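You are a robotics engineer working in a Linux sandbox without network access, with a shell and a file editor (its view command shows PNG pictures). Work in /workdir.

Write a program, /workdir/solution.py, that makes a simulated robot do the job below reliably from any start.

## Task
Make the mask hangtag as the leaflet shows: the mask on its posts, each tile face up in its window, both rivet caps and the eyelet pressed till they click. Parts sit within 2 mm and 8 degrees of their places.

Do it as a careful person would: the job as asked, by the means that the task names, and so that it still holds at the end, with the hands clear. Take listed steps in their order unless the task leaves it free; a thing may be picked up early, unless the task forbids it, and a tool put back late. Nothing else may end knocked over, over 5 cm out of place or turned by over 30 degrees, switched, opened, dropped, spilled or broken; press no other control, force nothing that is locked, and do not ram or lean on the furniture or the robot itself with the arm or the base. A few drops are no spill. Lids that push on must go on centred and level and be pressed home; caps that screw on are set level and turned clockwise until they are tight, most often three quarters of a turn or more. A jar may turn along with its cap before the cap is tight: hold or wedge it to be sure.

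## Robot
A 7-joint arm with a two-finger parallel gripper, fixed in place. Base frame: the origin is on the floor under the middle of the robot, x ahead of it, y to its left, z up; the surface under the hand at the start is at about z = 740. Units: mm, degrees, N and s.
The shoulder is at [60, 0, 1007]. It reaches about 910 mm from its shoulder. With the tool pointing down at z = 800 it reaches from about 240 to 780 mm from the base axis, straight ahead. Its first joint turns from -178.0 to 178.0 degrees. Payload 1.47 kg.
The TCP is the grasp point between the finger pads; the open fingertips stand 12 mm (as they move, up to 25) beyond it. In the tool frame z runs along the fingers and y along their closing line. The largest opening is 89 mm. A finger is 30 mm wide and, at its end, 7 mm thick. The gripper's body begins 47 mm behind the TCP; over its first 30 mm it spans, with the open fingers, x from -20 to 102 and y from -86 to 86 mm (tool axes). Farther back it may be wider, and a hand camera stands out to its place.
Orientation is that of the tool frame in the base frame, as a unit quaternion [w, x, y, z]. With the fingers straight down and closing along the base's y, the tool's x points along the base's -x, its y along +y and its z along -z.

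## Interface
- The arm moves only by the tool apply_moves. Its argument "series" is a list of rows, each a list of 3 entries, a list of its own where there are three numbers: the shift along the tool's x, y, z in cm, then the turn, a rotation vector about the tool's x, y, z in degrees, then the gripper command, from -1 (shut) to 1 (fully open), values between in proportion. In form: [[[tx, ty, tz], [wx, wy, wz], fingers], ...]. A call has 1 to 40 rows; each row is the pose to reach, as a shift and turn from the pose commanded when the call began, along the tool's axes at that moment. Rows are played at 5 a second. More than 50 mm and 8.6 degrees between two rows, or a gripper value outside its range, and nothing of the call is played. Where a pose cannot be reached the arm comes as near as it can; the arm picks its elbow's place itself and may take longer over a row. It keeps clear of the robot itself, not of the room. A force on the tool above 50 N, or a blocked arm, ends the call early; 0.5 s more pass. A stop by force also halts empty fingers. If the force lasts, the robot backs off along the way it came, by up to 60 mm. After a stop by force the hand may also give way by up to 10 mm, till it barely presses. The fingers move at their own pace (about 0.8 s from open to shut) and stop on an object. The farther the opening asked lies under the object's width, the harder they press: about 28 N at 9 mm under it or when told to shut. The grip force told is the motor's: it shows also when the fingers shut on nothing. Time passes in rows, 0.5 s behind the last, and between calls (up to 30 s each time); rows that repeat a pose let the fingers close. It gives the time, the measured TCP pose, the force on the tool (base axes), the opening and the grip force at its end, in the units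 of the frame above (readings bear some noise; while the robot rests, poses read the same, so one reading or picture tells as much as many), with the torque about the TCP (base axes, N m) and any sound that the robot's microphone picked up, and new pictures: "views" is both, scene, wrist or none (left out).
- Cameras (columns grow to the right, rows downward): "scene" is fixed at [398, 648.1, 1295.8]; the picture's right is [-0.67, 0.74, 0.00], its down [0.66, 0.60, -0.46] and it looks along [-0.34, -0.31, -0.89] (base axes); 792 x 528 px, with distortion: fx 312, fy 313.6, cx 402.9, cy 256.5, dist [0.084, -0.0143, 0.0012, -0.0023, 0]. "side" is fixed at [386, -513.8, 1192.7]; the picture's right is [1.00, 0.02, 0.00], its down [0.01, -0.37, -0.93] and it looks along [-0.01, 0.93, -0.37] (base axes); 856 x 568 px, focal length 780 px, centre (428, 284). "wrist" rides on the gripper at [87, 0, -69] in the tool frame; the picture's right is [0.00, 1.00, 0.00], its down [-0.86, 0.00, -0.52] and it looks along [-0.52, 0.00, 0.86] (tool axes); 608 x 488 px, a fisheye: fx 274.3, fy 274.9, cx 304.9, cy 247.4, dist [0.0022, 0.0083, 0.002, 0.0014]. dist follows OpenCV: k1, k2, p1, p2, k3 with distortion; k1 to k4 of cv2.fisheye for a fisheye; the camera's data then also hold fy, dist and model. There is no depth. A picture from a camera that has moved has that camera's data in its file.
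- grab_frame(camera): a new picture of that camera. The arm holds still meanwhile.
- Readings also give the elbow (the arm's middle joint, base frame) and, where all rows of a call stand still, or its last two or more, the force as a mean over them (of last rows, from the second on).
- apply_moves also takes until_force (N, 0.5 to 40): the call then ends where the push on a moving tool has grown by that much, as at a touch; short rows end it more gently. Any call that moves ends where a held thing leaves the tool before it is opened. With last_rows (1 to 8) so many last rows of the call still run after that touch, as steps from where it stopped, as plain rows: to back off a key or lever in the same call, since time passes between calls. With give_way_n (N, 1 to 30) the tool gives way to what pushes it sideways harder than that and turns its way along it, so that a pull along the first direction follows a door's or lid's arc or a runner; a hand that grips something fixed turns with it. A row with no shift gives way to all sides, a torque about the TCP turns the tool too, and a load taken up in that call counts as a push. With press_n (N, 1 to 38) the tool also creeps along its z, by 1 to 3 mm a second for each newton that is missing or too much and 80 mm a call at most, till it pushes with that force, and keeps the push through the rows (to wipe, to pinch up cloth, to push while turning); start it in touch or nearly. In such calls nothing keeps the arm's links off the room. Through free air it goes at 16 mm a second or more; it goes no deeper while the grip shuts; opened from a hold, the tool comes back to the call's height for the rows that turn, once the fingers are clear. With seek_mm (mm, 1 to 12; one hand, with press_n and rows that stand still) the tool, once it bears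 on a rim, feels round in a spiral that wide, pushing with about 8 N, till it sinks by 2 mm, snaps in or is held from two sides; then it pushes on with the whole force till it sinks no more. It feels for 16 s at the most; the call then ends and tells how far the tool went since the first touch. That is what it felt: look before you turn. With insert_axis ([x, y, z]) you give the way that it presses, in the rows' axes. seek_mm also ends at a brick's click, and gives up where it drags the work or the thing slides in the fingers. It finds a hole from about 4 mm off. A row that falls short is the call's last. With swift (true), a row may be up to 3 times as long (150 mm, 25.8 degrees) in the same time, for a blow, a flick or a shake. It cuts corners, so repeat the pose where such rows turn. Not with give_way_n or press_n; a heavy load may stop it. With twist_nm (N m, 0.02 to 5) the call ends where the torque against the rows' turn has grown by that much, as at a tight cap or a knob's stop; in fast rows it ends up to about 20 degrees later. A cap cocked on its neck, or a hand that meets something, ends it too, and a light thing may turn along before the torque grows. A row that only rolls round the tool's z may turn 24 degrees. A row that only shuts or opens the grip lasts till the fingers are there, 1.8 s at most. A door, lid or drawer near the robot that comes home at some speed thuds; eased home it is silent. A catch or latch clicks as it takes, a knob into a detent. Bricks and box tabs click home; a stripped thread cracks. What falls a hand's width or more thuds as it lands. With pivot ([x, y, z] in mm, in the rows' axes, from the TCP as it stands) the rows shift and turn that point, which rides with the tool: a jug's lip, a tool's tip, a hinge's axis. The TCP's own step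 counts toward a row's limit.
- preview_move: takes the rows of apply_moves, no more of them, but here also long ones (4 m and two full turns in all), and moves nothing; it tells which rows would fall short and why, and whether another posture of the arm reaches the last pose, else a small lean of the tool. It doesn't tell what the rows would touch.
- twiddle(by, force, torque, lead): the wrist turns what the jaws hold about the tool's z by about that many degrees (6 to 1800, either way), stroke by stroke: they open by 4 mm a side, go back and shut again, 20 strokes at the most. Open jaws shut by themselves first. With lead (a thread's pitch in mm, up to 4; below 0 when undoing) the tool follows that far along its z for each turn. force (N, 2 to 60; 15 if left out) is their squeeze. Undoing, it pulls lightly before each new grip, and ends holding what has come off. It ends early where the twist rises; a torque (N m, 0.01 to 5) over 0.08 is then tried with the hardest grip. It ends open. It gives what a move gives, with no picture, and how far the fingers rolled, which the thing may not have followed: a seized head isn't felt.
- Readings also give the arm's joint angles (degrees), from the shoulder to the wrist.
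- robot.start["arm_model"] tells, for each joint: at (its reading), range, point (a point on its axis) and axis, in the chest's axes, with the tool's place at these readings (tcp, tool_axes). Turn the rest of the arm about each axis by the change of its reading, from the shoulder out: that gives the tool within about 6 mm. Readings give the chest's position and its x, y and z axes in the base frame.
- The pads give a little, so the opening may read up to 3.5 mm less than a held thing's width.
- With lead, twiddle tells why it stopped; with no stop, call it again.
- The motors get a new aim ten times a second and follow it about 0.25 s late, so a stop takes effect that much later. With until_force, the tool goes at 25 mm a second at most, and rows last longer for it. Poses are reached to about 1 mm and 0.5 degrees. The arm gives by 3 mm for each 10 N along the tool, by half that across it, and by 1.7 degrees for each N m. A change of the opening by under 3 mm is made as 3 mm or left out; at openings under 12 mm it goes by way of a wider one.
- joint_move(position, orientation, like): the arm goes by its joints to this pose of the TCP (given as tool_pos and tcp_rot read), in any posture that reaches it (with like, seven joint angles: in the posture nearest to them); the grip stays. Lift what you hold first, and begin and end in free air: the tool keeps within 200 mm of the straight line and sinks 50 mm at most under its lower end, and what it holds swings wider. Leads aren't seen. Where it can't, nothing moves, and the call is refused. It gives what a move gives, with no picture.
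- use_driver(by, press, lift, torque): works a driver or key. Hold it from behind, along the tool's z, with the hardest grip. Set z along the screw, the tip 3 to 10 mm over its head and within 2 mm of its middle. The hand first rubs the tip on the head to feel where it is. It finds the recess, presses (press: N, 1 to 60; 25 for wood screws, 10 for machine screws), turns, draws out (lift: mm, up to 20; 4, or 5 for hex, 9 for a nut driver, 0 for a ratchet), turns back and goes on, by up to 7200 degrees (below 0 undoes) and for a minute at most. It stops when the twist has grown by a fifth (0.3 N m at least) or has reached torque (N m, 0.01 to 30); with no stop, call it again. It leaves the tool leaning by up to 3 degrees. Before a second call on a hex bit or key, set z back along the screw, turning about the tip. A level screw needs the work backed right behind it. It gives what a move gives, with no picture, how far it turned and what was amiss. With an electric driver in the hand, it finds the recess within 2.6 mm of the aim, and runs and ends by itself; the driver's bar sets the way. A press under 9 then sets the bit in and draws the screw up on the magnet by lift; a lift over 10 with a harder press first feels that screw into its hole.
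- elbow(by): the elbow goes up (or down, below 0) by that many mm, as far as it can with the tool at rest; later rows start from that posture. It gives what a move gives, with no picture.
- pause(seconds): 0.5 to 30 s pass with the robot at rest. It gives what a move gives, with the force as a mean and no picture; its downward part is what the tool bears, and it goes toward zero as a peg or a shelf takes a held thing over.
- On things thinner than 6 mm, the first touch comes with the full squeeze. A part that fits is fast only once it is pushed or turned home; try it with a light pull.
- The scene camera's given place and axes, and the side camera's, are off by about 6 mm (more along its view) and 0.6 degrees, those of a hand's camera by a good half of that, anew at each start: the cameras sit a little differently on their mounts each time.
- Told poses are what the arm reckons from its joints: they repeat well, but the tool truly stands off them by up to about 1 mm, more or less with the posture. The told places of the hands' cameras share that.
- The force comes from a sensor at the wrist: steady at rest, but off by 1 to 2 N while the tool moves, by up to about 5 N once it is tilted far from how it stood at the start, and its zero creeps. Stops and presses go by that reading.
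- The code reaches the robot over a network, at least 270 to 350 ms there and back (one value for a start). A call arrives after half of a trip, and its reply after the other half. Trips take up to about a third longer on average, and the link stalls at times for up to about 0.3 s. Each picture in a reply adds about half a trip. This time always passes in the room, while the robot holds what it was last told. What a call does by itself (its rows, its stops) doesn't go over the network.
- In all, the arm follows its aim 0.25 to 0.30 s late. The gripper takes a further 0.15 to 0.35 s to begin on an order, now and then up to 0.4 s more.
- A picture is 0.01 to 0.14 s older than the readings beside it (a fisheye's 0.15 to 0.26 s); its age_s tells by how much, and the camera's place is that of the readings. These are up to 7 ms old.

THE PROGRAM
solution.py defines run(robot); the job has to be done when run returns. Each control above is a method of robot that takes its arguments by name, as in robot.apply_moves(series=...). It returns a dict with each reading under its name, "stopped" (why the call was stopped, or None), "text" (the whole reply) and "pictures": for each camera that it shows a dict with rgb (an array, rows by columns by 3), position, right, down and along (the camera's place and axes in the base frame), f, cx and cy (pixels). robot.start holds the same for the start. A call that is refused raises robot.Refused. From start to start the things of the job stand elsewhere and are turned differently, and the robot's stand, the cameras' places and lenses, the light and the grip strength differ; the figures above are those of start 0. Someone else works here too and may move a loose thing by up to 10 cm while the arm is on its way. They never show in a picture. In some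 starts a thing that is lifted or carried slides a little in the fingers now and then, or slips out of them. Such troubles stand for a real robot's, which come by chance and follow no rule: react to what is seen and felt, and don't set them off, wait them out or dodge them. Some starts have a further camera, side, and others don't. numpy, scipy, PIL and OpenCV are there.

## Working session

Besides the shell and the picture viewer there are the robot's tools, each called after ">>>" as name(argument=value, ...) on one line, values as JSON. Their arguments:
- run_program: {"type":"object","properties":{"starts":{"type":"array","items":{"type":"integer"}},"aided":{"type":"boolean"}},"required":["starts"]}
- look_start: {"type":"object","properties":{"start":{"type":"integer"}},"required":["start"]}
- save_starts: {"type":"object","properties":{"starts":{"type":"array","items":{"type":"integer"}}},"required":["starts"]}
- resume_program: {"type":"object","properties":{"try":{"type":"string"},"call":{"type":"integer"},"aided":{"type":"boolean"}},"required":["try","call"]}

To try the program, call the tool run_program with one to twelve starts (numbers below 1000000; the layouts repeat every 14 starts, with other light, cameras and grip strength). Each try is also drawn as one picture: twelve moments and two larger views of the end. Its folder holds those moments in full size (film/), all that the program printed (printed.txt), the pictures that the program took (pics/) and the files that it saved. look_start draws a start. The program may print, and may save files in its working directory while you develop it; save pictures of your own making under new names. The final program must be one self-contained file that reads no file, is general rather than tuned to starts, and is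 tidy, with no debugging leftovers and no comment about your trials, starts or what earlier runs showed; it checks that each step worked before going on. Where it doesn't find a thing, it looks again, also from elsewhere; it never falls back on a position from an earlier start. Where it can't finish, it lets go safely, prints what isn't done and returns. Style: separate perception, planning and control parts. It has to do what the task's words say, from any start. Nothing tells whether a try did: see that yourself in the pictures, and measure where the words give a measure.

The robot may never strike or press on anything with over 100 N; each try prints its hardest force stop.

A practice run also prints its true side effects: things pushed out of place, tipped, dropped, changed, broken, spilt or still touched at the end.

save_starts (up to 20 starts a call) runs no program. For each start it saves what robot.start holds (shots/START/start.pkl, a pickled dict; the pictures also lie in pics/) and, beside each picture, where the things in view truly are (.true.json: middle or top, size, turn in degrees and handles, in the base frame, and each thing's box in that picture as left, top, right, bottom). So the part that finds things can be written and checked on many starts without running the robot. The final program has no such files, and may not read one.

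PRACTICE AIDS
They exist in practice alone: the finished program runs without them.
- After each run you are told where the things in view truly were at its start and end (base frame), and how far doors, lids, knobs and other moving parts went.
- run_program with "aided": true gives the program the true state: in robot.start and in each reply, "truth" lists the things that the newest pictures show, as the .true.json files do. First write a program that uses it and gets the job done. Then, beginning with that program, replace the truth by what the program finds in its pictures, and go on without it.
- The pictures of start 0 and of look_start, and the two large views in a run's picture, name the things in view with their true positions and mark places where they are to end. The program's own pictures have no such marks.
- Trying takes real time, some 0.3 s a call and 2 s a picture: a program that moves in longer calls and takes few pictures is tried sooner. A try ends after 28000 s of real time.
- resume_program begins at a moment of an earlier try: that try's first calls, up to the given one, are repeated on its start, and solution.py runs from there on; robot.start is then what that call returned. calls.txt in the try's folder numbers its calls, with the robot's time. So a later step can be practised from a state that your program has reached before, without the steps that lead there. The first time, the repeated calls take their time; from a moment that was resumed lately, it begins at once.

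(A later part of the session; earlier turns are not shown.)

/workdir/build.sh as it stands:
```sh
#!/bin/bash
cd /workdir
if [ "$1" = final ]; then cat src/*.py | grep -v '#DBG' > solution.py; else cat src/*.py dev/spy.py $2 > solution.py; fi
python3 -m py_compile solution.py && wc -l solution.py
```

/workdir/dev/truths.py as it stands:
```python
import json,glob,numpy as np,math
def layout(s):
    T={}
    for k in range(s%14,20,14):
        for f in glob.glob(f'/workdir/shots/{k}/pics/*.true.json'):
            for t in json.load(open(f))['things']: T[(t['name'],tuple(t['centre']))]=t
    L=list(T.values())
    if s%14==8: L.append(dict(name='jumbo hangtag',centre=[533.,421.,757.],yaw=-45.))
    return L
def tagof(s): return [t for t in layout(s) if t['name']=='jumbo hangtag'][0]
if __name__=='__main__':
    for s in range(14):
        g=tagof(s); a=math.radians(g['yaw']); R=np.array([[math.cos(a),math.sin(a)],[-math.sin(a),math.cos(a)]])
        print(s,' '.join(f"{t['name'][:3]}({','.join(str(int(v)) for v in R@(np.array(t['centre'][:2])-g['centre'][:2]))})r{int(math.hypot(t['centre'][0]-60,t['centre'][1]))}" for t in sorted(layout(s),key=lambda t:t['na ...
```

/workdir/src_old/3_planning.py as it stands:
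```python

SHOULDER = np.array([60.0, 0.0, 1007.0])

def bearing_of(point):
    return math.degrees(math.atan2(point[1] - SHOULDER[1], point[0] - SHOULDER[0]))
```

```bash
cd /workdir && cat src/3_planning.py src/4_control.py
```

```text
# =============================================================================
# Planning
# =============================================================================

CRUISE = 66.0           # the TCP's height over the table at which a held part clears everything
RELEASE = 6.0           # how much wider than a part the fingers open to let go of it
LEAFLET_FOOT, LEAFLET_LEAN = 125.0, 0.5     # the leaflet stands behind the jig and leans back


@dataclass(frozen=True, eq=False)
class Grasp:
    """How a part is held: the hand's heading in the part's frame, its pitch and its fingertips' height."""
    part: Part
    grip: float
    pitch: float
    tip: float
    spare: float = RELEASE      # how much wider than the part the fingers stand before they close

    @property
    def width(self):
        return self.part.span(self.grip)[1]

    @property
    def opening(self):
        return self.width + self.spare

    def tips(self, pose):
        """The middle of the fingertips. A pitched hand takes the part near their lower corner."""
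        return (pose.place(self.part.span(self.grip)[0]) + direction(pose.yaw + self.grip) * 7 * np.sign(self.pitch)
                + UP * (self.tip + FINGER_WIDTH / 2 * abs(math.sin(math.radians(self.pitch)))))

    def stance(self, pose):
        heading = pose.yaw + self.grip
        return Stance.at(self.tips(pose) - hand_axes(heading, self.pitch)[:, 2] * tip_reach(self.width),
                         heading, self.pitch)


@dataclass(frozen=True, eq=False)
class Carry:
    """A planned grasp and the pose to which it brings the part: its seat, or a better place on the table."""
    cost: float
    grasp: Grasp
    goal: Pose
    to_seat: bool


@dataclass(frozen=True, eq=False)
class Hold:
    """A part between the fingers: its pose in the hand, the pitch that keeps it level, and where it came from."""
    part: Part
    pose: Pose
    pitch: float
    origin: Pose

    def stance(self, goal):
        """The stance that brings the part to a level pose."""
        heading = goal.yaw - (Stance(goal.pos, 0.0, self.pitch).pose @ self.pose).yaw
        return Stance.at(goal.pos - hand_axes(heading, self.pitch) @ self.pose.pos, heading, self.pitch)


def cheapest(options):
    return min(options, key=lambda option: option[0], default=(math.inf, None))


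def strain(bench, stance, opening):
    """How awkward a stance is; infinite if the arm cannot take it or the hand's body has no room."""
    pose = stance.pose
    along = pose.axes[:, 2]
    flange = stance.pos - along * WRIST_BEHIND_TCP - SHOULDER
    stretch = np.linalg.norm(flange - WRIST_OFFSET * unit(flange - along * (flange @ along)))
    knuckle = 60 + 0.3 * opening
    body = pose.place([(x, side * y, -47) for x, y in ((102, 30), (20, knuckle), (-20, knuckle)) for side in (-1, 1)])
    foot = max(LEAFLET_FOOT, bench.tag.local(stance.pos + along * 25)[1] + 30)
    overlap = (bench.tag.local(body)[:, 1] - foot - LEAFLET_LEAN * (body[:, 2] - bench.table)).max()
    lean = abs(stance.pitch)
    if (abs(stance.roll) > 150 - lean or not 170 + 9 * lean < stretch < ARM_STRETCH or overlap > 10
            or body[:, 2].min() < bench.table + 40):
        return math.inf
    return (max(0.0, abs(stance.roll) - 80) / 35) ** 2 + lean / 5 + max(0.0, overlap + 15) / 5


def finger_gap(grasp, pose, obstacles):
    """The least room that the fingers have beside them."""
    obstacles = obstacles[obstacles[:, 2] > pose.pos[2] + grasp.tip - 0.5]
    x, y, _ = np.abs(Pose.flat(grasp.tips(pose), pose.yaw + grasp.grip).local(obstacles)).T
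    inner, outer = grasp.width / 2, grasp.opening / 2 + FINGER_THICKNESS
    gaps = np.hypot(np.maximum(x - FINGER_WIDTH / 2 - abs(grasp.pitch) / 5, 0),
                    np.maximum(np.maximum(inner - y, y - outer), 0))
    return float(gaps.min(initial=50.0))


def hold_cost(bench, grasp, pose, obstacles):
    cost = strain(bench, grasp.stance(pose), grasp.opening)
    if cost == math.inf:
        return cost
    gap = finger_gap(grasp, pose, obstacles)
    return cost + max(0.0, 5 - gap) ** 2 / 4 if gap > 1 else math.inf


def near_to(obstacles, pose):
    return obstacles[np.linalg.norm(obstacles[:, :2] - pose.pos[:2], axis=1) < 70]


def best_pick(bench, grasp, pose, obstacles):
    """The best of the grasps that are alike by the part's symmetry, with its cost."""
    tip = max(grasp.tip, bench.floor(pose.pos) + 0.8 - pose.pos[2])
    options = [(extra, replace(grasp, grip=grasp.grip + turned, spare=spare, tip=tip))
               for turned in grasp.part.turns for spare, extra in ((14, 0), (9, 1), (5.5, 3))]
    return cheapest((extra + hold_cost(bench, option, pose, obstacles), option) for extra, option in options)


def seatings(bench, step):
    """The grasps in which a step's part can be fitted, each with its cost and the hand's heading at the seat."""
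    part, seat = step.part, bench.seat(step)
    obstacles = near_to(bench.obstacles(jig=False, but=bench.nearest(part, seat)), seat)
    for rank, grip in enumerate(part.grips):
        for pitch in (0, -6, 6, -10, 10) if part.rings else (0,):
            grasp = Grasp(part, grip, pitch, part.tip)
            cost, heading = cheapest((hold_cost(bench, replace(grasp, grip=grip + turned), seat, obstacles),
                                      seat.yaw + grip + turned) for turned in part.turns)
            if cost < math.inf:
                yield cost + (4 if part is OVAL else 0.3) * rank, grasp, heading


def plan_fitting(bench, step, pose, ways, obstacles):
    """The best carry straight from a pose to the step's seat, with its cost."""
    options = []
    for seat_cost, way, heading in ways:
        cost, grasp = best_pick(bench, way, pose, obstacles)
        if cost < math.inf:
            goal = Pose.flat(bench.seat(step).pos, heading - grasp.grip)
            options.append((cost + seat_cost, Carry(cost + seat_cost, grasp, goal, True)))
    return cheapest(options)


def free_spots(bench, part, near, but=None):
    """Bare places on the table with room for the fingers all round, the nearest first."""
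    obstacles = bench.obstacles(but)[::3, :2]
    spots = [bench.tag.place((x, y, -TAG_OVER_TABLE)) for x in range(-360, 361, 20) for y in range(-150, 41, 20)]
    for spot in sorted(spots, key=lambda spot: apart(spot, near)):
        if (360 < apart(spot, SHOULDER) < 660 and np.linalg.norm(obstacles - spot[:2], axis=1).min() > part.radius + 30
                and bench.is_bare(spot, part.radius + 20)):
            yield spot


def plan_shift(bench, step, sighting, ways, obstacles):
    """The best carry to a place and turn on the table from which the part is easier to fit, with its cost."""
    part, options = step.part, []
    picks = [best_pick(bench, Grasp(part, grip, pitch, tip), sighting.pose, obstacles) for grip in part.grips
             for pitch in (0, -8, 8, -14, 14, -20, -26, -32)
             for tip in ((min(part.tip, 4.0), max(part.tip, part.height - 3.5)) if not pitch else (min(part.tip, 1.5),))]
    picks = sorted((pick for pick in picks if pick[0] < math.inf), key=lambda pick: pick[0])[:4]
    for spot in itertools.islice(free_spots(bench, part, sighting.pose.pos, sighting), 0, 9, 4):
        for yaw in range(0, 360, 20):
            goal = Pose.flat(spot, yaw)
            cost, grasp = cheapest((cost + strain(bench, grasp.stance(goal), grasp.opening), grasp)
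                                   for cost, grasp in picks)
            if cost < math.inf:
                cost += min(20.0, plan_fitting(bench, step, goal, ways, obstacles[:0])[0]) + 6
                options.append((cost, Carry(cost, grasp, goal, False)))
        if options:
            break
    return cheapest(options)


def plan_carry(bench, step, sighting):
    """The next carry for a step's part, or None if it cannot be taken where it lies."""
    ways = list(seatings(bench, step))
    obstacles = near_to(bench.obstacles(sighting), sighting.pose)
    direct = plan_fitting(bench, step, sighting.pose, ways, obstacles)
    if direct[0] < 8 or not ways:
        return direct[1]
    return cheapest([direct, plan_shift(bench, step, sighting, ways, obstacles)])[1]


def plan_set_down(bench, hold):
    """Where to put a held part aside: where it came from, unless that was on the jig."""
    if inside(JIG_OUTLINE, bench.tag.local(hold.origin.pos), hold.part.radius):
        for spot in free_spots(bench, hold.part, hold.origin.pos):
            goals = [Pose.flat(spot, yaw) for yaw in range(0, 360, 20)]
            cost, goal = cheapest((strain(bench, hold.stance(goal), 2 * hold.part.radius), goal) for goal in goals)
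            if cost < math.inf:
                return goal
    return hold.origin


def pressing_stance(bench, step):
    """The stance in which the shut fingertips rest on a seated part."""
    top = bench.seat(step).pos + UP * step.part.height
    stances = [Stance.at(top - hand_axes(heading, pitch) @ (np.sign(pitch) * 11, 0, tip_reach(0)), heading, pitch)
               for heading in range(0, 360, 15) for pitch in (0, -6, 6, -10, 10)]
    return min(stances, key=lambda stance: strain(bench, stance, 0.0))


def in_the_open(bench, stance, z):
    """The nearest stance at the height z in which the hand can turn clear of the leaflet and of the arm's reach."""
    pos = np.r_[stance.pos[:2], z] - bench.tag.axes[:, 1] * max(0.0, bench.tag.local(stance.pos)[1] - 45)
    return replace(stance, pos=pos - direction(bearing_of(pos)) * max(0.0, apart(pos, SHOULDER) - 680))


def route(bench, start, goal):
    """The stances of a way that goes up, turns in the open, and comes down."""
    z = max(bench.table + CRUISE, min(start.pos[2], goal.pos[2]))
    over = [stance.not_under(z) for stance in (start, goal)]
    if apart(start.pos, goal.pos) < 25 and abs(start.heading - goal.heading) < 20:
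        return [over[0], over[1], goal]
    return [over[0]] + [in_the_open(bench, stance, stance.pos[2]) for stance in over] + [over[1], goal]


def lookout(bench, spot, heading, height=120.0):
    """A stance from which the camera sees a spot well."""
    stance = Stance.at(spot + direction(heading) * 47, heading)
    stance = in_the_open(bench, stance, bench.table + height)
    return replace(stance, heading=stance.heading + stance.roll - np.clip(stance.roll, -135, 135))


def inspection_stances(bench, step):
    """Stances that look at a seat from several sides."""
    return [lookout(bench, bench.seat(step).pos, bench.tag.yaw + side, 90.0) for side in (-90, -150, -30)]


def survey_stances(bench):
    """Stances that look over the table round the jig."""
    spots = [(-90, 40), (-270, 40), (-270, -130), (-90, -130), (90, -130), (270, -130), (270, 40), (90, 40)]
    return [lookout(bench, bench.tag.place((x, y, 0)), bench.tag.yaw - 90) for x, y in spots]


def search_stances(bench, near):
    """Stances for finding a lost part: round its last place, then over the whole table from other sides."""
    around = [lookout(bench, near, bearing_of(near) + side) for side in (-180, -70, -290)]
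    spots = sorted((bench.tag.place((x, y, 0)) for x in range(-380, 381, 190) for y in (120, -30, -180)),
                   key=lambda spot: apart(spot, near))
    return (around + sorted(survey_stances(bench), key=lambda stance: apart(stance.pos, near))
            + [lookout(bench, spot, bearing_of(spot) + side) for side in (-60, -300) for spot in spots])


# =============================================================================
# Control
# =============================================================================

ARM_GIVE = 0.52         # mm by which the hand stays behind the robot's aim for each N that it presses


class Mishap(Exception):
    """Something went otherwise than planned, and can be tried again."""


class Arm:
    """Moves the hand through stances.

    Rows count from the pose that the robot aims at, which it does not tell. That aim is reckoned from
    the rows, and drawn toward the measured pose whenever the hand comes to rest in free air.
    """

    def __init__(self, robot):
        self.robot, self.reply = robot, robot.start
        self.mount_error = Pose.flat((0, 0, 0))
        self.opening = FULL_OPENING
        self.load = 0.0         # the width of the part that the fingers hold
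        self.clicks = 0
        self._take_stock(bearing_of(self.pose.pos) - 180 - self.reply["joint angles"][6])

    @property
    def pose(self):
        w, *xyz = self.reply["tcp_rot"]
        return Pose(np.array(self.reply["tool_pos"], float), Rotation.from_quat([*xyz, w]).as_matrix())

    @property
    def width(self):
        return float(self.reply["width"])

    @property
    def twisted(self):
        return abs(self.reply["joint angles"][2]) > 20

    def view(self):
        if "wrist" not in self.reply["pictures"]:
            self._play([self.stance], views="wrist")
        return View(self.reply["pictures"]["wrist"], self.pose, self.width, self.mount_error)

    def _take_stock(self, near_heading):
        """Go on from the measured pose."""
        self.aim, self.rests = self.pose, 0
        heading = math.degrees(math.atan2(-self.aim.axes[0, 1], self.aim.axes[1, 1]))
        pitch = math.degrees(math.asin(self.aim.axes[:, 2] @ direction(heading)))
        self.stance = Stance(self.aim.pos, near_heading + wrap(heading - near_heading), pitch)

    @staticmethod
    def _between(start, goal, step):
        """Evenly spaced stances after start, up to goal."""
        count = max(1, math.ceil(max(np.linalg.norm(goal.pos - start.pos) / step,
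                                     math.hypot(goal.heading - start.heading, goal.pitch - start.pitch) / 7.5)))
        return [Stance(start.pos + (goal.pos - start.pos) * share,
                       start.heading + (goal.heading - start.heading) * share,
                       start.pitch + (goal.pitch - start.pitch) * share) for share in np.arange(1, count + 1) / count]

    def _call(self, poses, views="none", **options):
        """Send one series of rows; tell whether it was stopped early."""
        rows = [[(self.aim.local(pose.pos) / 10).tolist(), turn_vector(self.aim.axes.T @ pose.axes).tolist(),
                 2 * self.opening / FULL_OPENING - 1] for pose in poses]
        self.reply = self.robot.apply_moves(series=rows, views=views, **options)
        self.clicks += sum(line.count("snap") + line.count("click") for line in self.reply["text"].split("\n")
                           if line.startswith("heard"))
        return bool(self.reply["stopped"])

    def _check_load(self):
        if self.load and self.width < self.load - 4:
            self.load = 0.0
            raise Mishap("it slipped out of the fingers")

    def _play(self, stances, **options):
        """Go through closely spaced stances in one call; tell whether a touch that was asked for ended it."""
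        start, goal = self.stance, stances[-1]
        stopped = self._call([stance.pose for stance in stances], **options)
        touched = stopped and "until_force" in options and "as much as was asked" in self.reply["stopped"]
        amiss = (stopped and not touched) or "out of reach" in self.reply["text"]
        self.stance, self.aim = goal, goal.pose
        if amiss:
            self._take_stock((start.heading + goal.heading) / 2)
        elif touched:
            way = unit(goal.pos - start.pos)
            self.stance = replace(goal, pos=start.pos + way * (way @ (self.pose.pos - start.pos)))
            self.aim = self.stance.pose
        elif np.linalg.norm(self.reply["wrist_force"]) < 2.5 or goal.pos[2] > start.pos[2] + 5:
            self.rests += 1
            self.aim = self.aim.nudged(self.aim.change_to(self.pose) / min(self.rests, 8))
        self._check_load()
        if amiss:
            raise Mishap(self.reply["stopped"] or "a pose was out of reach")
        return touched

    def move(self, *stances, step=42.0, look=False):
        """Go through these stances in straight lines, halting briefly at each."""
        rows = [self.stance]
        for stance in stances:
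            if np.abs(rows[-1].pose.change_to(stance.pose)).max() > 0.05:
                upright = apart(stance.pos, rows[-1].pos) < 5
                rows += self._between(rows[-1], stance, min(step, 20.0) if upright else step) + [stance]
        rows = rows[1:] + rows[-1:]
        while len(rows) > 40 or np.ptp([row.heading for row in rows] + [self.stance.heading]) > 160:
            self._play(rows[:20])
            rows = rows[20:]
        self._play(rows, views="wrist" if look else "none")

    def touch(self, stance, force):
        """Go straight toward a stance until something pushes back; tell whether it did."""
        step = max(2.0, np.linalg.norm(stance.pos - self.stance.pos) / 38)
        return self._play(self._between(self.stance, stance, step) + [stance], until_force=force)

    def press(self, force, seek=None):
        """Push straight down and ease off again. With seek, first feel round for a hole within that many mm."""
        options = {"seek_mm": seek} if seek else {}
        stopped = self._call([self.aim] * (2 if seek else 8), press_n=force,
                             insert_axis=(-self.aim.axes[2]).tolist(), **options)
        self._take_stock(self.stance.heading)
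        self._check_load()
        if not stopped:
            self.aim = self.aim.shifted(-UP * ARM_GIVE * max(0.0, self.reply["wrist_force"][2] - 1.5))
            self._play([self.stance] * 2)
            self.rests = 0

    def set_fingers(self, opening):
        self.load, self.opening = 0.0, opening
        self._play([self.stance] * 5)

    def grip(self, width):
        """Shut the fingers on a part of this width."""
        self.set_fingers(0.0)
        if abs(self.width - width) > 2.5:
            raise Mishap(f"the fingers closed to {self.width:.0f} mm, not to {width:.0f} mm")
        self.load = width

    def untwist(self):
        """Bring the elbow back on top, with the hand where it is."""
        x, y, z, w = Rotation.from_matrix(self.stance.pose.axes).as_quat()
        like = [bearing_of(self.stance.pos), 15, 0, 120, 0, 45, self.stance.roll]
        try:
            self.reply = self.robot.joint_move(position=self.stance.pos.tolist(), orientation=[w, x, y, z], like=like)
        except self.robot.Refused:
            return
        self.aim = self.stance.pose
        if self.reply["stopped"]:
            self._take_stock(self.stance.heading)
            raise Mishap(self.reply["stopped"])
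```

```bash
cd /workdir && cat src/5_job.py; cat dev/lib.py dev/spy.py
```

```text
# =============================================================================
# The job
# =============================================================================

TABLE_HEIGHT = 740.0        # roughly; a touch on the tag tells it exactly
ATTEMPTS = 6                # carries for one step, those that only move the part aside included


class Stuck(Exception):
    """The work cannot go on."""


def sight_tag(arm):
    """Rough poses of the tag, seen from afar: first from where the hand is, then looking round."""
    for bearing in (None, 45, 0, -45, 90):
        if bearing is not None:
            arm.move(Stance.at(SHOULDER + direction(bearing) * 400, bearing - 90), look=True)
        pose = spot_tag(arm.view(), TABLE_HEIGHT + TAG_OVER_TABLE)
        if pose is not None:
            yield pose


def circle_tag(arm, rough):
    """Up to three close pictures of the tag from different sides, each with the pose that it shows."""
    looks = []
    for roll in np.array([130, 65, 0, -65, -130]) * (1 if arm.stance.roll > 0 else -1):
        heading = bearing_of(rough.pos) - 180 - roll
        arm.move(Stance.at(rough.pos + direction(heading) * 30 + UP * 90, heading), look=True)
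        view = arm.view()
        pose = measure_tag(view, rough, rough=True)
        if pose is not None:
            looks.append((view, pose))
        if len(looks) == 3:
            break
    return looks


def set_up(arm):
    """Find the tag, calibrate the wrist camera on it and feel its height."""
    for rough in sight_tag(arm):
        looks = circle_tag(arm, rough)
        if len(looks) < 3:
            continue
        views, seen = zip(*looks)
        mount, tag = calibrate(views, seen)
        arm.opening = 20.0
        over = Stance.at(tag.place((0, 30, tip_reach(arm.opening) + 20)), tag.yaw - 90)
        arm.move(over.raised(40), over)
        if not arm.touch(over.raised(-40), 2.5):
            raise Stuck("the fingertips did not meet the tag where it was seen")
        rise = UP * (arm.pose.pos[2] - tip_reach(arm.opening) - tag.pos[2])
        arm.mount_error = mount.shifted(views[0].told.axes.T @ rise)
        say('tag', tag.pos + rise, 'mount', arm.mount_error.pos)  #DBG
        arm.robot.log[0]['cal'] = (arm.mount_error.pos, arm.mount_error.axes, tag.pos + rise, tag.yaw)  #DBG
        return Bench(tag.shifted(rise), [View(old.picture, old.tool, old.opening, arm.mount_error) for old in views])
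    raise Stuck("the tag was not found")


class Assembly:
    """Carries out the leaflet's steps."""

    def __init__(self, arm, bench):
        self.arm, self.bench = arm, bench
        self.hold = None
        self.last_place = bench.tag.pos     # where the part in work was last seen or held

    def travel(self, goal, opening=None):
        """Go to a stance, with the fingers opening on the way if asked, and take a picture there."""
        arm, bench = self.arm, self.bench
        if opening is not None:
            if arm.stance.pos[2] < bench.table + CRUISE - 1:
                arm.move(arm.stance.not_under(bench.table + CRUISE))
            arm.opening = opening
            if arm.twisted:
                arm.move(in_the_open(bench, arm.stance, bench.table + 120))
                arm.untwist()
        arm.move(*route(bench, arm.stance, goal), step=22.0 if arm.load else 42.0, look=True)
        return arm.view()

    def survey(self):
        """Look over the table until the whole kit has been seen."""
        for stance in survey_stances(self.bench):
            self.bench.observe(self.travel(stance, FULL_OPENING))
            if all(len(self.bench.known(part)) >= self.bench.needed(part) for part in KINDS):
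                break
        for seen in self.bench.loose: say(seen.part.name, seen.pose.pos, round(seen.pose.yaw), '%.2f' % seen.score)  #DBG

    def find(self, part):
        for stance in search_stances(self.bench, self.last_place):
            if self.bench.known(part):
                break
            self.bench.observe(self.travel(stance, FULL_OPENING))
            say('search', stance.pos)  #DBG
        if not self.bench.known(part):
            raise Stuck(f"no {part.name} was found lying face up")
        return self.bench.nearest(part, self.bench.tag)

    def pick(self, step):
        """Take the step's part, and give the carry that is planned for it."""
        arm, bench, part = self.arm, self.bench, step.part
        sighting = self.find(part)
        self.last_place = sighting.pose.pos
        carry = plan_carry(bench, step, sighting)
        bench.forget(sighting)
        if carry is None:
            raise Mishap("there is no way to take it where it lies")
        grasp = carry.grasp
        say('plan', 'seat' if carry.to_seat else 'shift', 'cost %.1f grip %d pitch %d tip %.1f spare %.1f rolls %d %d' % (carry.cost, grasp.grip, grasp.pitch, grasp.tip, grasp.spare, grasp.stance(sighting.pose).roll, grasp.stance(carry.goal).roll), sighting.pose.pos, carry.goal.pos)  #DBG
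        view = self.travel(grasp.stance(sighting.pose).raised(45), grasp.opening)
        bench.observe(view)
        sighting = recognise(view, part, sighting.pose, 8, 10)
        if sighting is None:
            raise Mishap("it no longer lies where it was seen")
        bench.note(sighting)
        pose = sighting.pose
        if finger_gap(grasp, pose, near_to(bench.obstacles(sighting), pose)) < 0.5:
            raise Mishap("something lies in the fingers' way")
        bench.forget(sighting)
        stance = grasp.stance(pose)
        arm.move(stance.raised(45), stance.raised(part.height + 4 - grasp.tip))
        if arm.touch(stance, 4.0):
            say('touched at', arm.pose.pos - stance.pos)  #DBG
            if arm.pose.pos[2] > stance.pos[2] + 2:
                raise Mishap("the fingers came down on something")
            arm.move(arm.stance.raised(1.5))
        arm.grip(grasp.width)
        before, square = arm.pose.inverse() @ pose, stance.pose.inverse() @ pose
        centred = np.array([before.pos[0], square.pos[1], before.pos[2]])
        self.hold = Hold(part, Pose(centred, square.axes), grasp.pitch, pose)
        return carry

    def release(self, spare):
        self.hold = None
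        self.arm.set_fingers(min(FULL_OPENING, self.arm.width + spare))
        self.arm.move(self.arm.stance.raised(16))

    def lay_down(self, goal):
        """Set the held part down."""
        part, stance = self.hold.part, self.hold.stance(goal)
        self.travel(stance.raised(22))
        self.arm.touch(stance.raised(-4), 3.0)
        self.release(12.0)
        self.last_place = goal.pos
        self.bench.note(Sighting(part, goal, 0.0))

    def insert(self, step, goal):
        """Bring the held part down into its seat, feeling for it if it meets the rim."""
        arm, bench, part = self.arm, self.bench, step.part
        in_tag = bench.tag.inverse() @ goal
        view = self.travel(self.hold.stance(goal).raised(step.entry + 9))
        for spiral in (3, 5):
            bench.update_tag(view, [(arm.pose @ self.hold.pose).place(part.hull)])
            true_held(arm, self.hold)  #DBG
            pose = measure_held(view, part, arm.pose @ self.hold.pose)
            if pose is None:
                raise Mishap("it has shifted in the fingers")
            self.hold = replace(self.hold, pose=arm.pose.inverse() @ pose)
            seated = self.hold.stance(bench.tag @ in_tag)
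            arm.move(seated.raised(step.entry + 2.5), step=4.0)
            arm.touch(seated.raised(-2), 3.0)
            say('touch', arm.pose.pos - seated.pos)  #DBG
            if arm.pose.pos[2] - seated.pos[2] > 0.45 * step.entry:
                arm.press(6.0, seek=spiral)
                say('seek', arm.pose.pos - seated.pos)  #DBG
            if arm.pose.pos[2] - seated.pos[2] < 0.55 * step.entry:
                return
            arm.move(arm.stance.raised(8), seated.raised(step.entry + 9), look=True)
            view = arm.view()
        raise Mishap("it does not go into its seat")

    def press_home(self, step):
        """Push on a cap or the eyelet with the shut fingertips; tell whether it clicked."""
        arm, clicks = self.arm, self.arm.clicks
        stance = pressing_stance(self.bench, step)
        self.travel(stance.raised(14), 0.0)
        if arm.touch(stance.raised(-2), 3.0):
            say('top touch', arm.pose.pos - stance.pos)  #DBG
            for force in (28.0, 37.0):
                if arm.clicks == clicks:
                    arm.press(force)
                    say('top press', force, arm.pose.pos - stance.pos, arm.clicks - clicks)  #DBG
        arm.move(arm.stance.raised(14))
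        return arm.clicks > clicks

    def inspect(self, step):
        """Look whether a step's part is in its seat, from further sides if it does not seem so."""
        bench, seat = self.bench, self.bench.seat(step)
        stances = inspection_stances(bench, step)
        if apart(self.arm.stance.pos, seat.pos) < 25:
            stances.insert(0, self.arm.stance.not_under(bench.table + 85))
        for stance in stances:
            view = self.travel(stance, 60.0)
            bench.update_tag(view, [seat.place(step.part.hull)])
            if bench.is_seated(view, step):
                return True
            bench.observe(view)
        return False

    def fit(self, step):
        """Make one carry for a step."""
        carry = self.pick(step)
        if not carry.to_seat:
            self.lay_down(carry.goal)
            return
        clicks = self.arm.clicks
        self.insert(step, carry.goal)
        if step.clicks and self.arm.clicks == clicks:
            self.arm.press(15.0)
            say('grip press', self.arm.pose.pos, self.arm.clicks - clicks)  #DBG
        self.release(RELEASE)
        self.last_place = carry.goal.pos

    def free_hand(self):
        """Put down or let go of whatever is between the fingers."""
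        if self.hold and self.arm.load:
            self.lay_down(plan_set_down(self.bench, self.hold))
        elif self.hold:
            self.hold, self.last_place = None, self.arm.pose.pos
        elif self.arm.opening == 0 and self.arm.width > 3:
            self.release(8.0)

    def is_done(self, step, clicked):
        """Whether a step is done; a part that is found in its seat is pressed home if it still has to be."""
        if step.clicks and clicked:
            return True
        if apart(self.last_place, self.bench.seat(step).pos) > 25 or not self.inspect(step):
            return False
        return not step.clicks or self.press_home(step)

    def carry_out(self, step):
        say('=====', step.name); self.arm.robot.tag = step.name  #DBG
        clicks = self.arm.clicks
        for attempt in range(ATTEMPTS + 1):
            try:
                self.free_hand()
                if attempt and self.is_done(step, self.arm.clicks > clicks):
                    self.bench.finish(step)
                    return
                if attempt < ATTEMPTS:
                    self.fit(step)
            except Mishap as mishap:
                print(f"{step.name}: {mishap}")
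        raise Stuck(f"the {step.name} could not be fitted")

    def review(self):
        """Look at the whole tag again, and reopen the steps whose parts have left their seats."""
        say('===== review')  #DBG
        bench = self.bench
        view = self.travel(lookout(bench, bench.tag.pos, bench.tag.yaw - 90, 105.0), FULL_OPENING)
        bench.update_tag(view)
        for step in STEPS:
            if not step.clicks and not bench.is_seated(view, step) and not self.inspect(step):
                print(f"{step.name}: it has left its seat")
                bench.done.remove(step)
                self.last_place = bench.seat(step).pos

    def assemble(self):
        self.survey()
        for _ in range(3):
            for step in STEPS:
                if step not in self.bench.done:
                    self.carry_out(step)
            self.review()
            if len(self.bench.done) == len(STEPS):
                return

    def withdraw(self):
        """Put down what is held and lift the open hand clear of the work."""
        try:
            self.free_hand()
        except Mishap:
            self.arm.touch(self.arm.stance.raised(self.bench.table + 20 - self.arm.stance.pos[2]), 3.0)
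            self.release(8.0)
        self.travel(in_the_open(self.bench, self.arm.stance, self.bench.table + 170), FULL_OPENING)


def run(robot):
    arm, work = Arm(robot), None
    troubles = (Stuck, Mishap, robot.Refused)
    try:
        work = Assembly(arm, set_up(arm))
        work.assemble()
    except troubles as trouble:
        print(f"Stopped: {trouble}")
    try:
        if work:
            work.withdraw()
        else:
            arm.move(arm.stance.not_under(TABLE_HEIGHT + 170))
    except troubles as trouble:
        print(f"The hand could not be drawn clear: {trouble}")
    undone = [step.name for step in STEPS if not work or step not in work.bench.done]
    print("Not done: " + ", ".join(undone) if undone else "The hangtag is complete.")
import glob,pickle,sys,time
def say(*a): print(*a)
exec("".join(open(f).read() for f in sorted(glob.glob("/workdir/src/*.py"))))
from truths import layout,tagof
from cam import save,grid,load
np.set_printoptions(precision=2,suppress=True,linewidth=200)
I=Pose.flat((0,0,0))
def mkview(l,mount=I):
    q=l['tcp_rot']; return View(l['pictures']['wrist'],Pose(np.array(l['tool_pos'],float),Rotation.from_quat([*q[1:],q[0]]).as_matrix()),l['width'],mount)
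def overlay(v,traces,pose,centre,half=40,f=5,gain=1.3):
    u,w=v.project(centre).astype(int); M=np.array([[f,0,(half-u+.5)*f-.5],[0,f,(half-w+.5)*f-.5]],float)
    im=cv2.warpAffine(np.clip(v.rgb*gain,0,255),M,(2*half*f,2*half*f),flags=cv2.INTER_CUBIC).clip(0,255).astype(np.uint8)
    for t in traces:
        for P,c in ((t.pixels,(0,255,0)),(v.project(pose.place(t.points)),(0,0,255))):
            for q in P@M[:,:2].T+M[:,2]: cv2.circle(im,(int(round(q[0])),int(round(q[1]))),1,c,-1)
    return im
RUNS=['007_start1','007_start2']+['008_start%d'%k for k in range(4,15)]
NAMES={p.name:p for p in TILES+(CAP,EYELET)}; NAMES['chipboard mask']=MASK
def data(r,kinds=('survey','hover')):
    L=load(r); mp,ma,tp,ty=L[0]['cal']; m=Pose(mp,ma); tag=Pose.flat(tp,ty)
    T=[(NAMES[t['name']],Pose.flat([*t['centre'][:2],tp[2]-15+(14 if 'mask' in t['name'] else 0)],t['yaw'])) for t in L[0]['T'] if t['name'] in NAMES]
    V=[(l['tag'],mkview(l,m)) for l in L if l.get('tag','').split(' ')[0] in kinds and l['pictures']]
    return tag,T,V
def cases(prefixes):
    for pre in prefixes:
        for d in sorted(glob.glob('/workdir/runs/%s*'%pre)):
            r=d.split('/')[-1]; L=load(r); mp,ma,tp,ty=L[0]['cal']; m=Pose(mp,ma); tag=Pose.flat(tp,ty); cur=[]
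            for k,l in enumerate(L+[{}]):
                if l.get('tag','').startswith('case'):
                    if l['pictures']: cur.append(l)
                elif cur:
                    name,label=cur[0]['tag'][5:].split('|'); part=[p for p in KINDS if p.name==name][0]
                    ts=[t for c in cur for t in c['truth'] if name in t['name']]
                    if ts and len(cur)==3:
                        t=min(ts,key=lambda t:apart(t['centre'],cur[-1]['tool_pos']))
                        yield dict(run=r,call=k,part=part,label=label,truth=t,tag=tag,views=[mkview(c,m) for c in cur],all=cur[-1]['truth'])
                    cur=[]
def load_cases(f='/tmp/cases.pkl'):
    out=[]
    for c in pickle.load(open(f,'rb')):
        c['part']=[p for p in KINDS if p.name==c['part']][0]; c['tag']=Pose(*c['tag'])
        c['views']=[View(p,Pose(a,b),o,Pose(m,n)) for p,a,b,o,m,n in c['views']]; out.append(c)
    return out
def ground_of(c):
    L=load(c['run']); mp,ma,tp,ty=L[0]['cal']
    return Bench(c['tag'],[mkview(l,Pose(mp,ma)) for l in L[1:5] if l['pictures']]).ground

import pickle,time
np.set_printoptions(precision=1,suppress=True,linewidth=200)
class Spy:
    def __init__(s,robot): s.r=robot; s.start=robot.start; s.Refused=robot.Refused; s.log=[dict(robot.start,call='start',kw={})]; s.tag=''
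    def __getattr__(s,name):
        f=getattr(s.r,name)
        def call(**kw):
            rep=f(**kw); d={k:v for k,v in rep.items() if k not in('scene','wrist','side')}; d.update(call=name,kw=kw,tag=s.tag); s.log.append(d)
            x=[l for l in rep['text'].split('\n') if l.startswith(('heard','out of','the tool went')) or l.startswith('stopped') and 'as much as was asked' not in l]
            if x: say('   ',[l[:110] for l in x],rep['width'])
            return rep
        return call
    def save(s):
        for d in s.log:
            for k in('scene','wrist','side'): d.pop(k,None)
        pickle.dump(s.log,open('log.pkl','wb'))
SPY=[]
def say(*a):
    with open('notes.txt','a') as f: print(len(SPY[0].log)-1,*a,file=f)
_run=run
_print=print
def print(*a,**k):
    if 'file' not in k: say('>>>',*a)
    _print(*a,**k)
def run(robot):
    spy=Spy(robot); SPY.append(spy)
    try: (globals().get('work') or _run)(spy)
    finally: spy.save()
def true_held(arm,hold):
    e=arm.pose@hold.pose
    for t in arm.reply.get('truth',[]):
        if hold.part.name in t['name'] and apart(t['centre'],e.pos)<12:
            c=np.array(t['centre'],float)-UP*hold.part.height/2
            say('  true',arm.pose.local(c)-hold.pose.pos,'yaw %.0f'%wrap(t['yaw']-e.yaw,hold.part.period or 1),'tilt',t['tilt'],'w',arm.width)
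```

```bash
cd /workdir && sed -i 's/^ATTEMPTS = 6  /ATTEMPTS = 12 /' src/5_job.py && grep -n "^ATTEMPTS" src/5_job.py && ./build.sh final && cp -r src /tmp/src_016 && cat dev/e8.py && cat dev/summary.py dev/t12.py dev/cam.py
```

```text
8:ATTEMPTS = 12               # carries for one step, those that only move the part aside included
1483 solution.py
def work(robot):
    arm=Arm(robot); w=Assembly(arm,set_up(arm)); b=w.bench; w.survey()
    rng=np.random.default_rng(int(abs(robot.start['joint angles'][0])*1000+robot.start['pictures']['wrist']['f']*100))
    ontag=ONTAG
    if ontag:
        for s in STEPS[:2]+STEPS[3:4]: w.carry_out(s)
    def true(part,near):
        ts=[t for t in arm.reply.get('truth',[]) if part.name in t['name']]
        return min(ts,key=lambda t:apart(t['centre'],near),default=None)
    def looks(part,near,label):
        robot.tag=''
        w.travel(lookout(b,near,bearing_of(near)-180),FULL_OPENING); t=true(part,near)
        if t is None or t['centre'][2]<700: return None
        c=np.array(t['centre'],float); robot.tag='case %s|%s'%(part.name,label)
        rolls=(-105,0,105) if arm.stance.roll<0 else (105,0,-105)
        for r in rolls:
            w.travel(in_the_open(b,Stance.at(c,bearing_of(c)-180-r),b.table+CRUISE))
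        robot.tag=''; t=true(part,c) or t; say(part.name,label,t['centre'],t['tilt']); return t
    def drop(spot,pitch,height,roll):
        h=bearing_of(spot)-180-roll
        s=Stance.at(spot+UP*(25*math.cos(math.radians(pitch))+15*abs(math.sin(math.radians(pitch)))+height),h,pitch)
        up=Stance.at(np.r_[spot[:2],b.table+80],h); arm.move(*route(b,arm.stance,up),step=30)
        arm.move(replace(up,pitch=pitch)); arm.move(s); arm.set_fingers(arm.width+14); arm.move(replace(up,pitch=pitch),up); return h
    for step in STEPS[1:]:
        part=step.part
        if step in b.done or not b.known(part): continue
        try:
            seen=b.nearest(part,b.tag); b.forget(seen); obst=near_to(b.obstacles(),seen.pose)
            c,g=cheapest(best_pick(b,Grasp(part,grip,0,1.0),seen.pose,obst) for grip in rng.permutation(part.grips)[:1])
            if c==math.inf: continue
            s=g.stance(seen.pose); s=replace(s,pos=s.pos-direction(s.heading)*6)
            w.travel(s.raised(45),g.opening); arm.move(s); arm.grip(g.width)
            if ontag:
                spot=b.tag.place((rng.uniform(-65,65),rng.uniform(-115,40),0))
                drop(spot,rng.choice([0,-20,-40,-50]),18,rng.choice([-70,70])); t=looks(part,spot,'tag')
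            else:
                spot=next(free_spots(b,part,b.tag.place((rng.choice([-230,230]),-110,0)))); roll=rng.choice([-75,75])
                h=drop(spot,-60,9,roll); t=looks(part,spot,'one')
                if t is None: continue
                c=np.array(t['centre'],float); c[2]=b.table
                s=Stance.at(c+UP*26.5-direction(h)*6,h); w.travel(s.raised(45),45.0); arm.move(s); arm.set_fingers(0.0)
                drop(spot,-62,rng.uniform(10,30),roll); t=looks(part,spot,'two')
            if t: b.loose.append(Sighting(part if part is not CAP else SQUARE,Pose.flat([*t['centre'][:2],t['centre'][2]-2]),0) if False else Sighting(replace(part,name='junk'),Pose.flat([*t['centre'][:2],t['centre'][2]-2]),0))
        except Mishap as m: say(m); arm.load=0
import sys,glob,re
for d in sorted(glob.glob('/workdir/runs/%s_start*'%sys.argv[1]),key=lambda s:int(s.split('start')[-1])):
    t=open(d+'/notes.txt').read().split('\n')
    print(d.split('/')[-1],'seeks',sum(' seek ' in l for l in t),'searches',sum(' search ' in l for l in t),'shifts',sum('plan shift' in l for l in t),'|','; '.join(l.replace('>>> ','')[:70] for l in t if '>>>' in l or 'touched at' in l)[:600])
from lib import *
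C=list(cases(['014','015']))
for c in C:
    for v in c['views']: v.picture={k:x for k,x in v.picture.items()}
pickle.dump([dict(c,part=c['part'].name,tag=(c['tag'].pos,c['tag'].axes),views=[(v.picture,v.tool.pos,v.tool.axes,v.opening,(v.told.inverse()@v.camera).pos,(v.told.inverse()@v.camera).axes) for v in c['views']]) for c in C],open('/tmp/cases.pkl','wb'))
print(len(C))
ims=[]
for k,c in enumerate(C):
    if c['truth']['tilt']>3 and (c['label']=='tag' or c['part'] is not CAP):
        for v in c['views']:
            im=overlay(v,[],I,np.array(c['truth']['centre']),half=32,f=2,gain=1.15); cv2.putText(im,'%d:%d'%(k,c['truth']['tilt']),(2,12),0,.45,(255,0,0),1); ims.append(im)
save('a1.png',grid(ims,12))
import numpy as np, cv2, pickle, json, math, sys
from scipy.spatial.transform import Rotation as Rot
class Cam:
    def __init__(s,p):
        s.rgb=p.get('rgb'); s.c=np.array(p['position'],float)
        R=np.array([p['right'],p['down'],p['along']],float).T
        u,_,vt=np.linalg.svd(R); s.R=u@vt
        s.fx=p['f']; s.fy=p.get('fy',p['f']); s.cx=p['cx']; s.cy=p['cy']; s.k=np.array(p['dist'],float)
    def proj(s,P):
        q=(np.asarray(P,float)-s.c)@s.R
        r=np.hypot(q[...,0],q[...,1])+1e-12; th=np.arctan2(r,q[...,2]); t2=th*th
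        d=th*(1+t2*(s.k[0]+t2*(s.k[1]+t2*(s.k[2]+t2*s.k[3]))))/r
        return np.stack([s.cx+s.fx*q[...,0]*d,s.cy+s.fy*q[...,1]*d],-1)
    def ray(s,uv):
        uv=np.asarray(uv,float); x=(uv[...,0]-s.cx)/s.fx; y=(uv[...,1]-s.cy)/s.fy
        d=np.hypot(x,y)+1e-12; th=d.copy()
        for _ in range(8):
            t2=th*th; th=d/(1+t2*(s.k[0]+t2*(s.k[1]+t2*(s.k[2]+t2*s.k[3]))))
        v=np.stack([np.sin(th)*x/d,np.sin(th)*y/d,np.cos(th)],-1)
        return v@s.R.T
    def hit(s,uv,z):
        v=s.ray(uv); return s.c+v*((z-s.c[2])/v[...,2])[...,None]
    def ortho(s,c,yaw,w,h,res,z,interp=cv2.INTER_CUBIC):
        a=math.radians(yaw); ex=np.array([math.cos(a),math.sin(a),0]); ey=np.array([-ex[1],ex[0],0])
        X,Y=np.meshgrid((np.arange(int(w/res))-(int(w/res)-1)/2)*res,-(np.arange(int(h/res))-(int(h/res)-1)/2)*res)
        P=np.array([c[0],c[1],z])+X[...,None]*ex+Y[...,None]*ey
        uv=s.proj(P).astype(np.float32)
        return cv2.remap(s.rgb,uv[...,0],uv[...,1],interp)
def load(run):
    return pickle.load(open(f'/workdir/runs/{run}/log.pkl','rb'))
def save(name,im): cv2.imwrite('/workdir/v/'+name,im[...,::-1] if im.ndim==3 else im)
def grid(ims,n):
    h=max(i.shape[0] for i in ims); w=max(i.shape[1] for i in ims)
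    out=np.zeros((h*((len(ims)+n-1)//n),w*n,3),np.uint8)
    for k,i in enumerate(ims):
        if i.ndim==2: i=np.dstack([i]*3)
        out[k//n*h:k//n*h+i.shape[0],k%n*w:k%n*w+i.shape[1]]=i
    return out
```

>>> run_program(starts=[100,101])

```text
start 100: the program ran to its end; ended at 375 s after 147 calls; force stops 0; side effects: none; picture: runs/016_start100/film.png
truly, at the start (base frame, mm): chipboard mask middle [323.0, 546.0, 756.0], turned -41.0 degrees; round tile middle [543.0, 295.0, 745.0], turned 61.0 degrees; square tile middle [478.0, 99.0, 745.0], turned 126.0 degrees; oval tile middle [450.0, 226.0, 745.0], turned -54.0 degrees; oblong tile middle [619.0, 123.0, 745.0], turned -129.0 degrees; arched tile middle [701.0, 101.0, 745.0], turned 15.0 degrees; triangular tile middle [488.0, 284.0, 745.0], turned -112.0 degrees; rivet cap middle [400.0, 583.0, 745.0], turned -180.0 degrees; rivet cap middle [251.0, 624.0, 745.0], turned -12.0 degrees; eyelet middle [225.0, 430.0, 745.0], turned 149.0 degrees; jumbo hangtag middle [428.0, 386.0, 757.0], turned -45.0 degrees
truly, at the end (base frame, mm): chipboard mask middle [384.0, 370.0, 757.0], turned -45.0 degrees; round tile middle [493.0, 400.0, 757.0], turned 76.0 degrees; square tile middle [473.0, 380.0, 757.0], turned -135.0 degrees; oval tile middle [453.0, 360.0, 757.0], turned -44.0 degrees; oblong tile middle [433.0, 341.0, 757.0], turned -45.0 degrees; arched tile middle [413.0, 321.0, 757.0], turned -45.0 degrees; triangular tile middle [395.0, 299.0, 757.0], turned -164.0 degrees; rivet cap middle [405.0, 390.0, 764.0], turned 120.0 degrees; rivet cap middle [361.0, 347.0, 764.0], turned 62.0 degrees; eyelet middle [491.0, 448.0, 755.0], turned -76.0 degrees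; jumbo hangtag middle [428.0, 385.0, 757.0], turned -45.0 degrees; hangtag leaflet middle [574.0, 644.0, 873.0], turned -56.0 degrees
The hangtag is complete.

start 101: the program ran to its end; ended at 481 s after 181 calls; force stops 1, the hardest at 50 N; side effects: none; picture: runs/016_start101/film.png
truly, at the start (base frame, mm): chipboard mask middle [389.0, 615.0, 756.0], turned -45.0 degrees; round tile middle [556.0, 369.0, 745.0], turned 79.0 degrees; square tile middle [586.0, 339.0, 745.0], turned -82.0 degrees; oval tile middle [506.0, 284.0, 745.0], turned -144.0 degrees; oblong tile middle [763.0, 303.0, 745.0], turned 75.0 degrees; arched tile middle [637.0, 196.0, 745.0], turned 8.0 degrees; triangular tile middle [659.0, 252.0, 745.0], turned 58.0 degrees; rivet cap middle [300.0, 759.0, 745.0], turned 166.0 degrees; rivet cap middle [183.0, 514.0, 745.0], turned -92.0 degrees; eyelet middle [270.0, 672.0, 745.0], turned -51.0 degrees
truly, at the end (base frame, mm): chipboard mask middle [455.0, 440.0, 757.0], turned -45.0 degrees; round tile middle [563.0, 471.0, 757.0], turned 80.0 degrees; square tile middle [544.0, 451.0, 757.0], turned -45.0 degrees; oval tile middle [524.0, 432.0, 757.0], turned 136.0 degrees; oblong tile middle [503.0, 412.0, 757.0], turned 135.0 degrees; arched tile middle [484.0, 392.0, 757.0], turned -45.0 degrees; triangular tile middle [462.0, 373.0, 757.0], turned 74.0 degrees; rivet cap middle [432.0, 418.0, 764.0], turned 178.0 degrees; rivet cap middle [476.0, 461.0, 764.0], turned -78.0 degrees; eyelet middle [562.0, 519.0, 755.0], turned -61.0 degrees; jumbo hangtag middle [499.0, 456.0, 757.0], turned -45.0 degrees; hangtag leaflet middle [745.0, 615.0, 873.0], turned -37.0 degrees
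lower rivet cap: the fingers closed to 0 mm, not to 12 mm
lower rivet cap: stopped in row 3: the held thing left the tool; the commanded pose is now the measured one
lower rivet cap: the fingers closed to 0 mm, not to 12 mm
lower rivet cap: stopped in row 3: the held thing left the tool; the commanded pose is now the measured one
lower rivet cap: the fingers closed to 0 mm, not to 12 mm
The hangtag is complete.
```

```bash
cd /workdir/runs/016_start101 && ls && head -c 600 calls.txt && echo && sed -n 28,80p calls.txt | cut -c1-220; ls pics | head -50
```

```text
calls.txt
film
film.png
pics
printed.txt
solution.py
1 4.4 s apply_moves
2 8.4 s apply_moves
3 12.7 s apply_moves
4 16.2 s apply_moves
5 19.8 s apply_moves
6 21.5 s apply_moves
7 23.4 s apply_moves
8 25.4 s joint_move
9 27.3 s apply_moves
10 30.9 s apply_moves
11 34.0 s apply_moves
12 37.1 s apply_moves
13 40.5 s apply_moves
14 44.5 s apply_moves
15 48.4 s apply_moves
16 52.8 s apply_moves
17 55.9 s apply_moves
18 58.0 s apply_moves
19 60.5 s apply_moves
20 65.0 s apply_moves
21 67.0 s apply_moves
22 69.6 s apply_moves
23 71.7 s apply_moves
24 73.2 s apply_moves
25 74.7 s apply_moves
26 76.2 s apply_moves
27 79.4 s apply_moves
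28 82.0 s apply_mo
28 82.0 s apply_moves
29 84.4 s apply_moves
30 86.9 s apply_moves
31 92.0 s apply_moves
32 93.9 s apply_moves
33 96.0 s apply_moves
34 98.6 s apply_moves
35 99.9 s apply_moves
36 102.2 s apply_moves
37 103.7 s apply_moves
38 106.1 s apply_moves
39 109.6 s apply_moves
40 112.1 s apply_moves
41 114.6 s apply_moves
42 116.5 s apply_moves
43 117.7 s apply_moves
44 121.4 s apply_moves
45 125.8 s apply_moves
46 128.4 s apply_moves
47 130.9 s apply_moves
48 133.4 s apply_moves
49 134.7 s apply_moves
50 136.2 s apply_moves
51 139.5 s apply_moves
52 144.1 s apply_moves
53 146.6 s apply_moves
54 149.2 s apply_moves
55 151.1 s apply_moves
56 152.8 s apply_moves
57 156.1 s apply_moves
58 160.2 s apply_moves
59 162.8 s apply_moves
60 165.3 s apply_moves
61 167.8 s apply_moves
62 171.9 s apply_moves
63 175.7 s apply_moves
64 178.1 s apply_moves
65 179.6 s apply_moves
66 181.2 s apply_moves
67 184.4 s apply_moves
68 187.1 s apply_moves
69 189.4 s apply_moves
70 191.9 s apply_moves
71 196.6 s apply_moves
72 198.6 s apply_moves
73 200.6 s apply_moves
74 203.2 s apply_moves
75 204.5 s apply_moves
76 206.8 s apply_moves
77 208.3 s apply_moves
78 209.8 s apply_moves
79 212.3 s apply_moves
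80 214.9 s apply_moves
000_scene.json
000_scene.png
000_side.json
000_side.png
000_wrist.json
000_wrist.png
001_wrist.json
001_wrist.png
002_wrist.json
002_wrist.png
004_wrist.json
004_wrist.png
012_wrist.json
012_wrist.png
014_wrist.json
014_wrist.png
015_wrist.json
015_wrist.png
017_wrist.json
017_wrist.png
018_wrist.json
018_wrist.png
020_wrist.json
020_wrist.png
021_wrist.json
021_wrist.png
023_wrist.json
023_wrist.png
028_wrist.json
028_wrist.png
036_wrist.json
036_wrist.png
037_wrist.json
037_wrist.png
043_wrist.json
043_wrist.png
054_wrist.json
054_wrist.png
060_wrist.json
060_wrist.png
062_wrist.json
062_wrist.png
070_wrist.json
070_wrist.png
071_wrist.json
071_wrist.png
078_wrist.json
078_wrist.png
079_wrist.json
079_wrist.png
```

View /workdir/runs/016_start101/film.png

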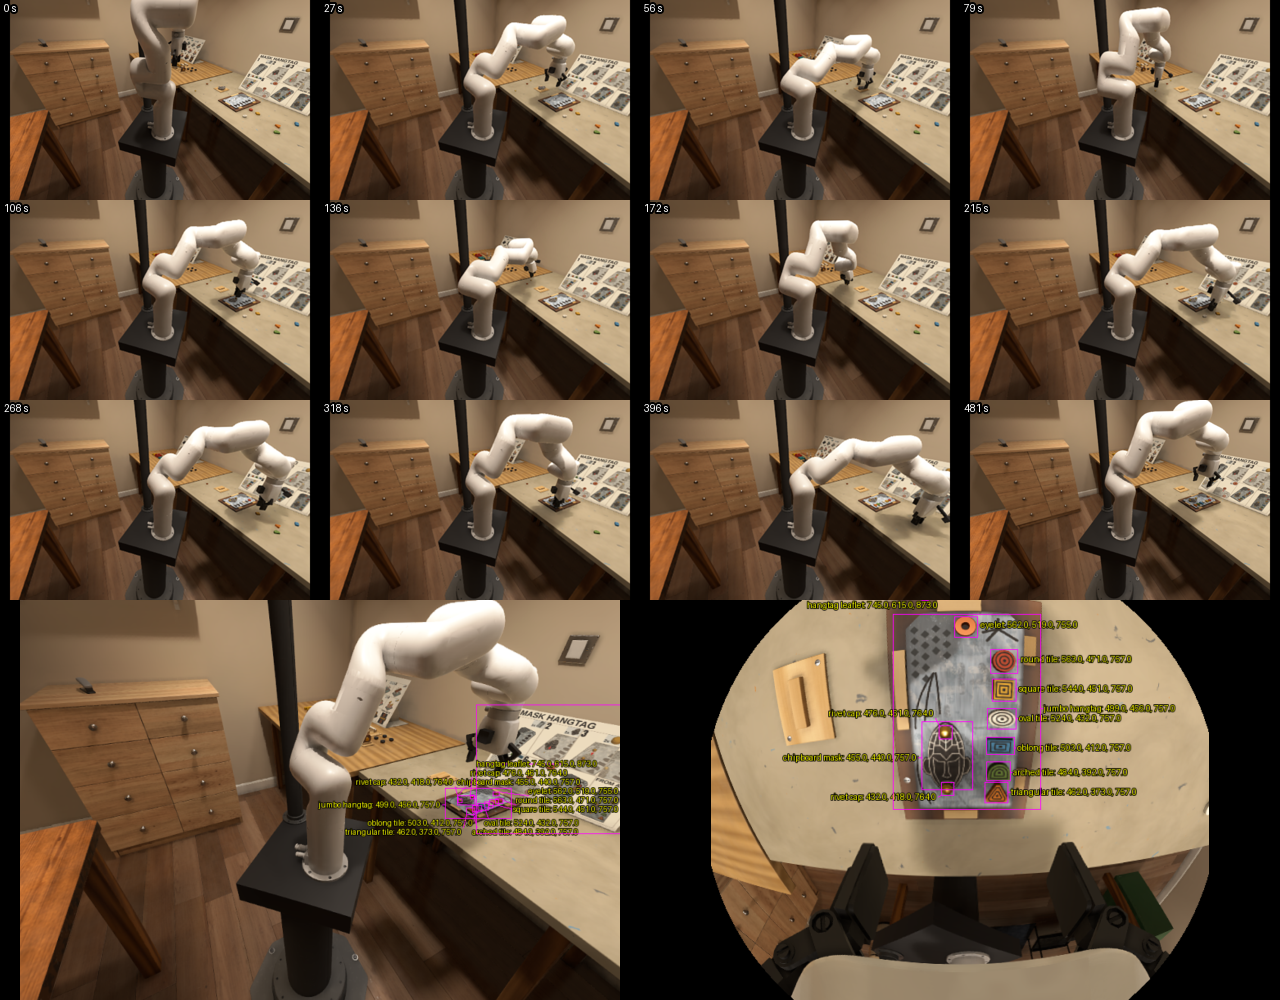

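```bash
cd /workdir && ./build.sh dev
```

```text
1535 solution.py
```

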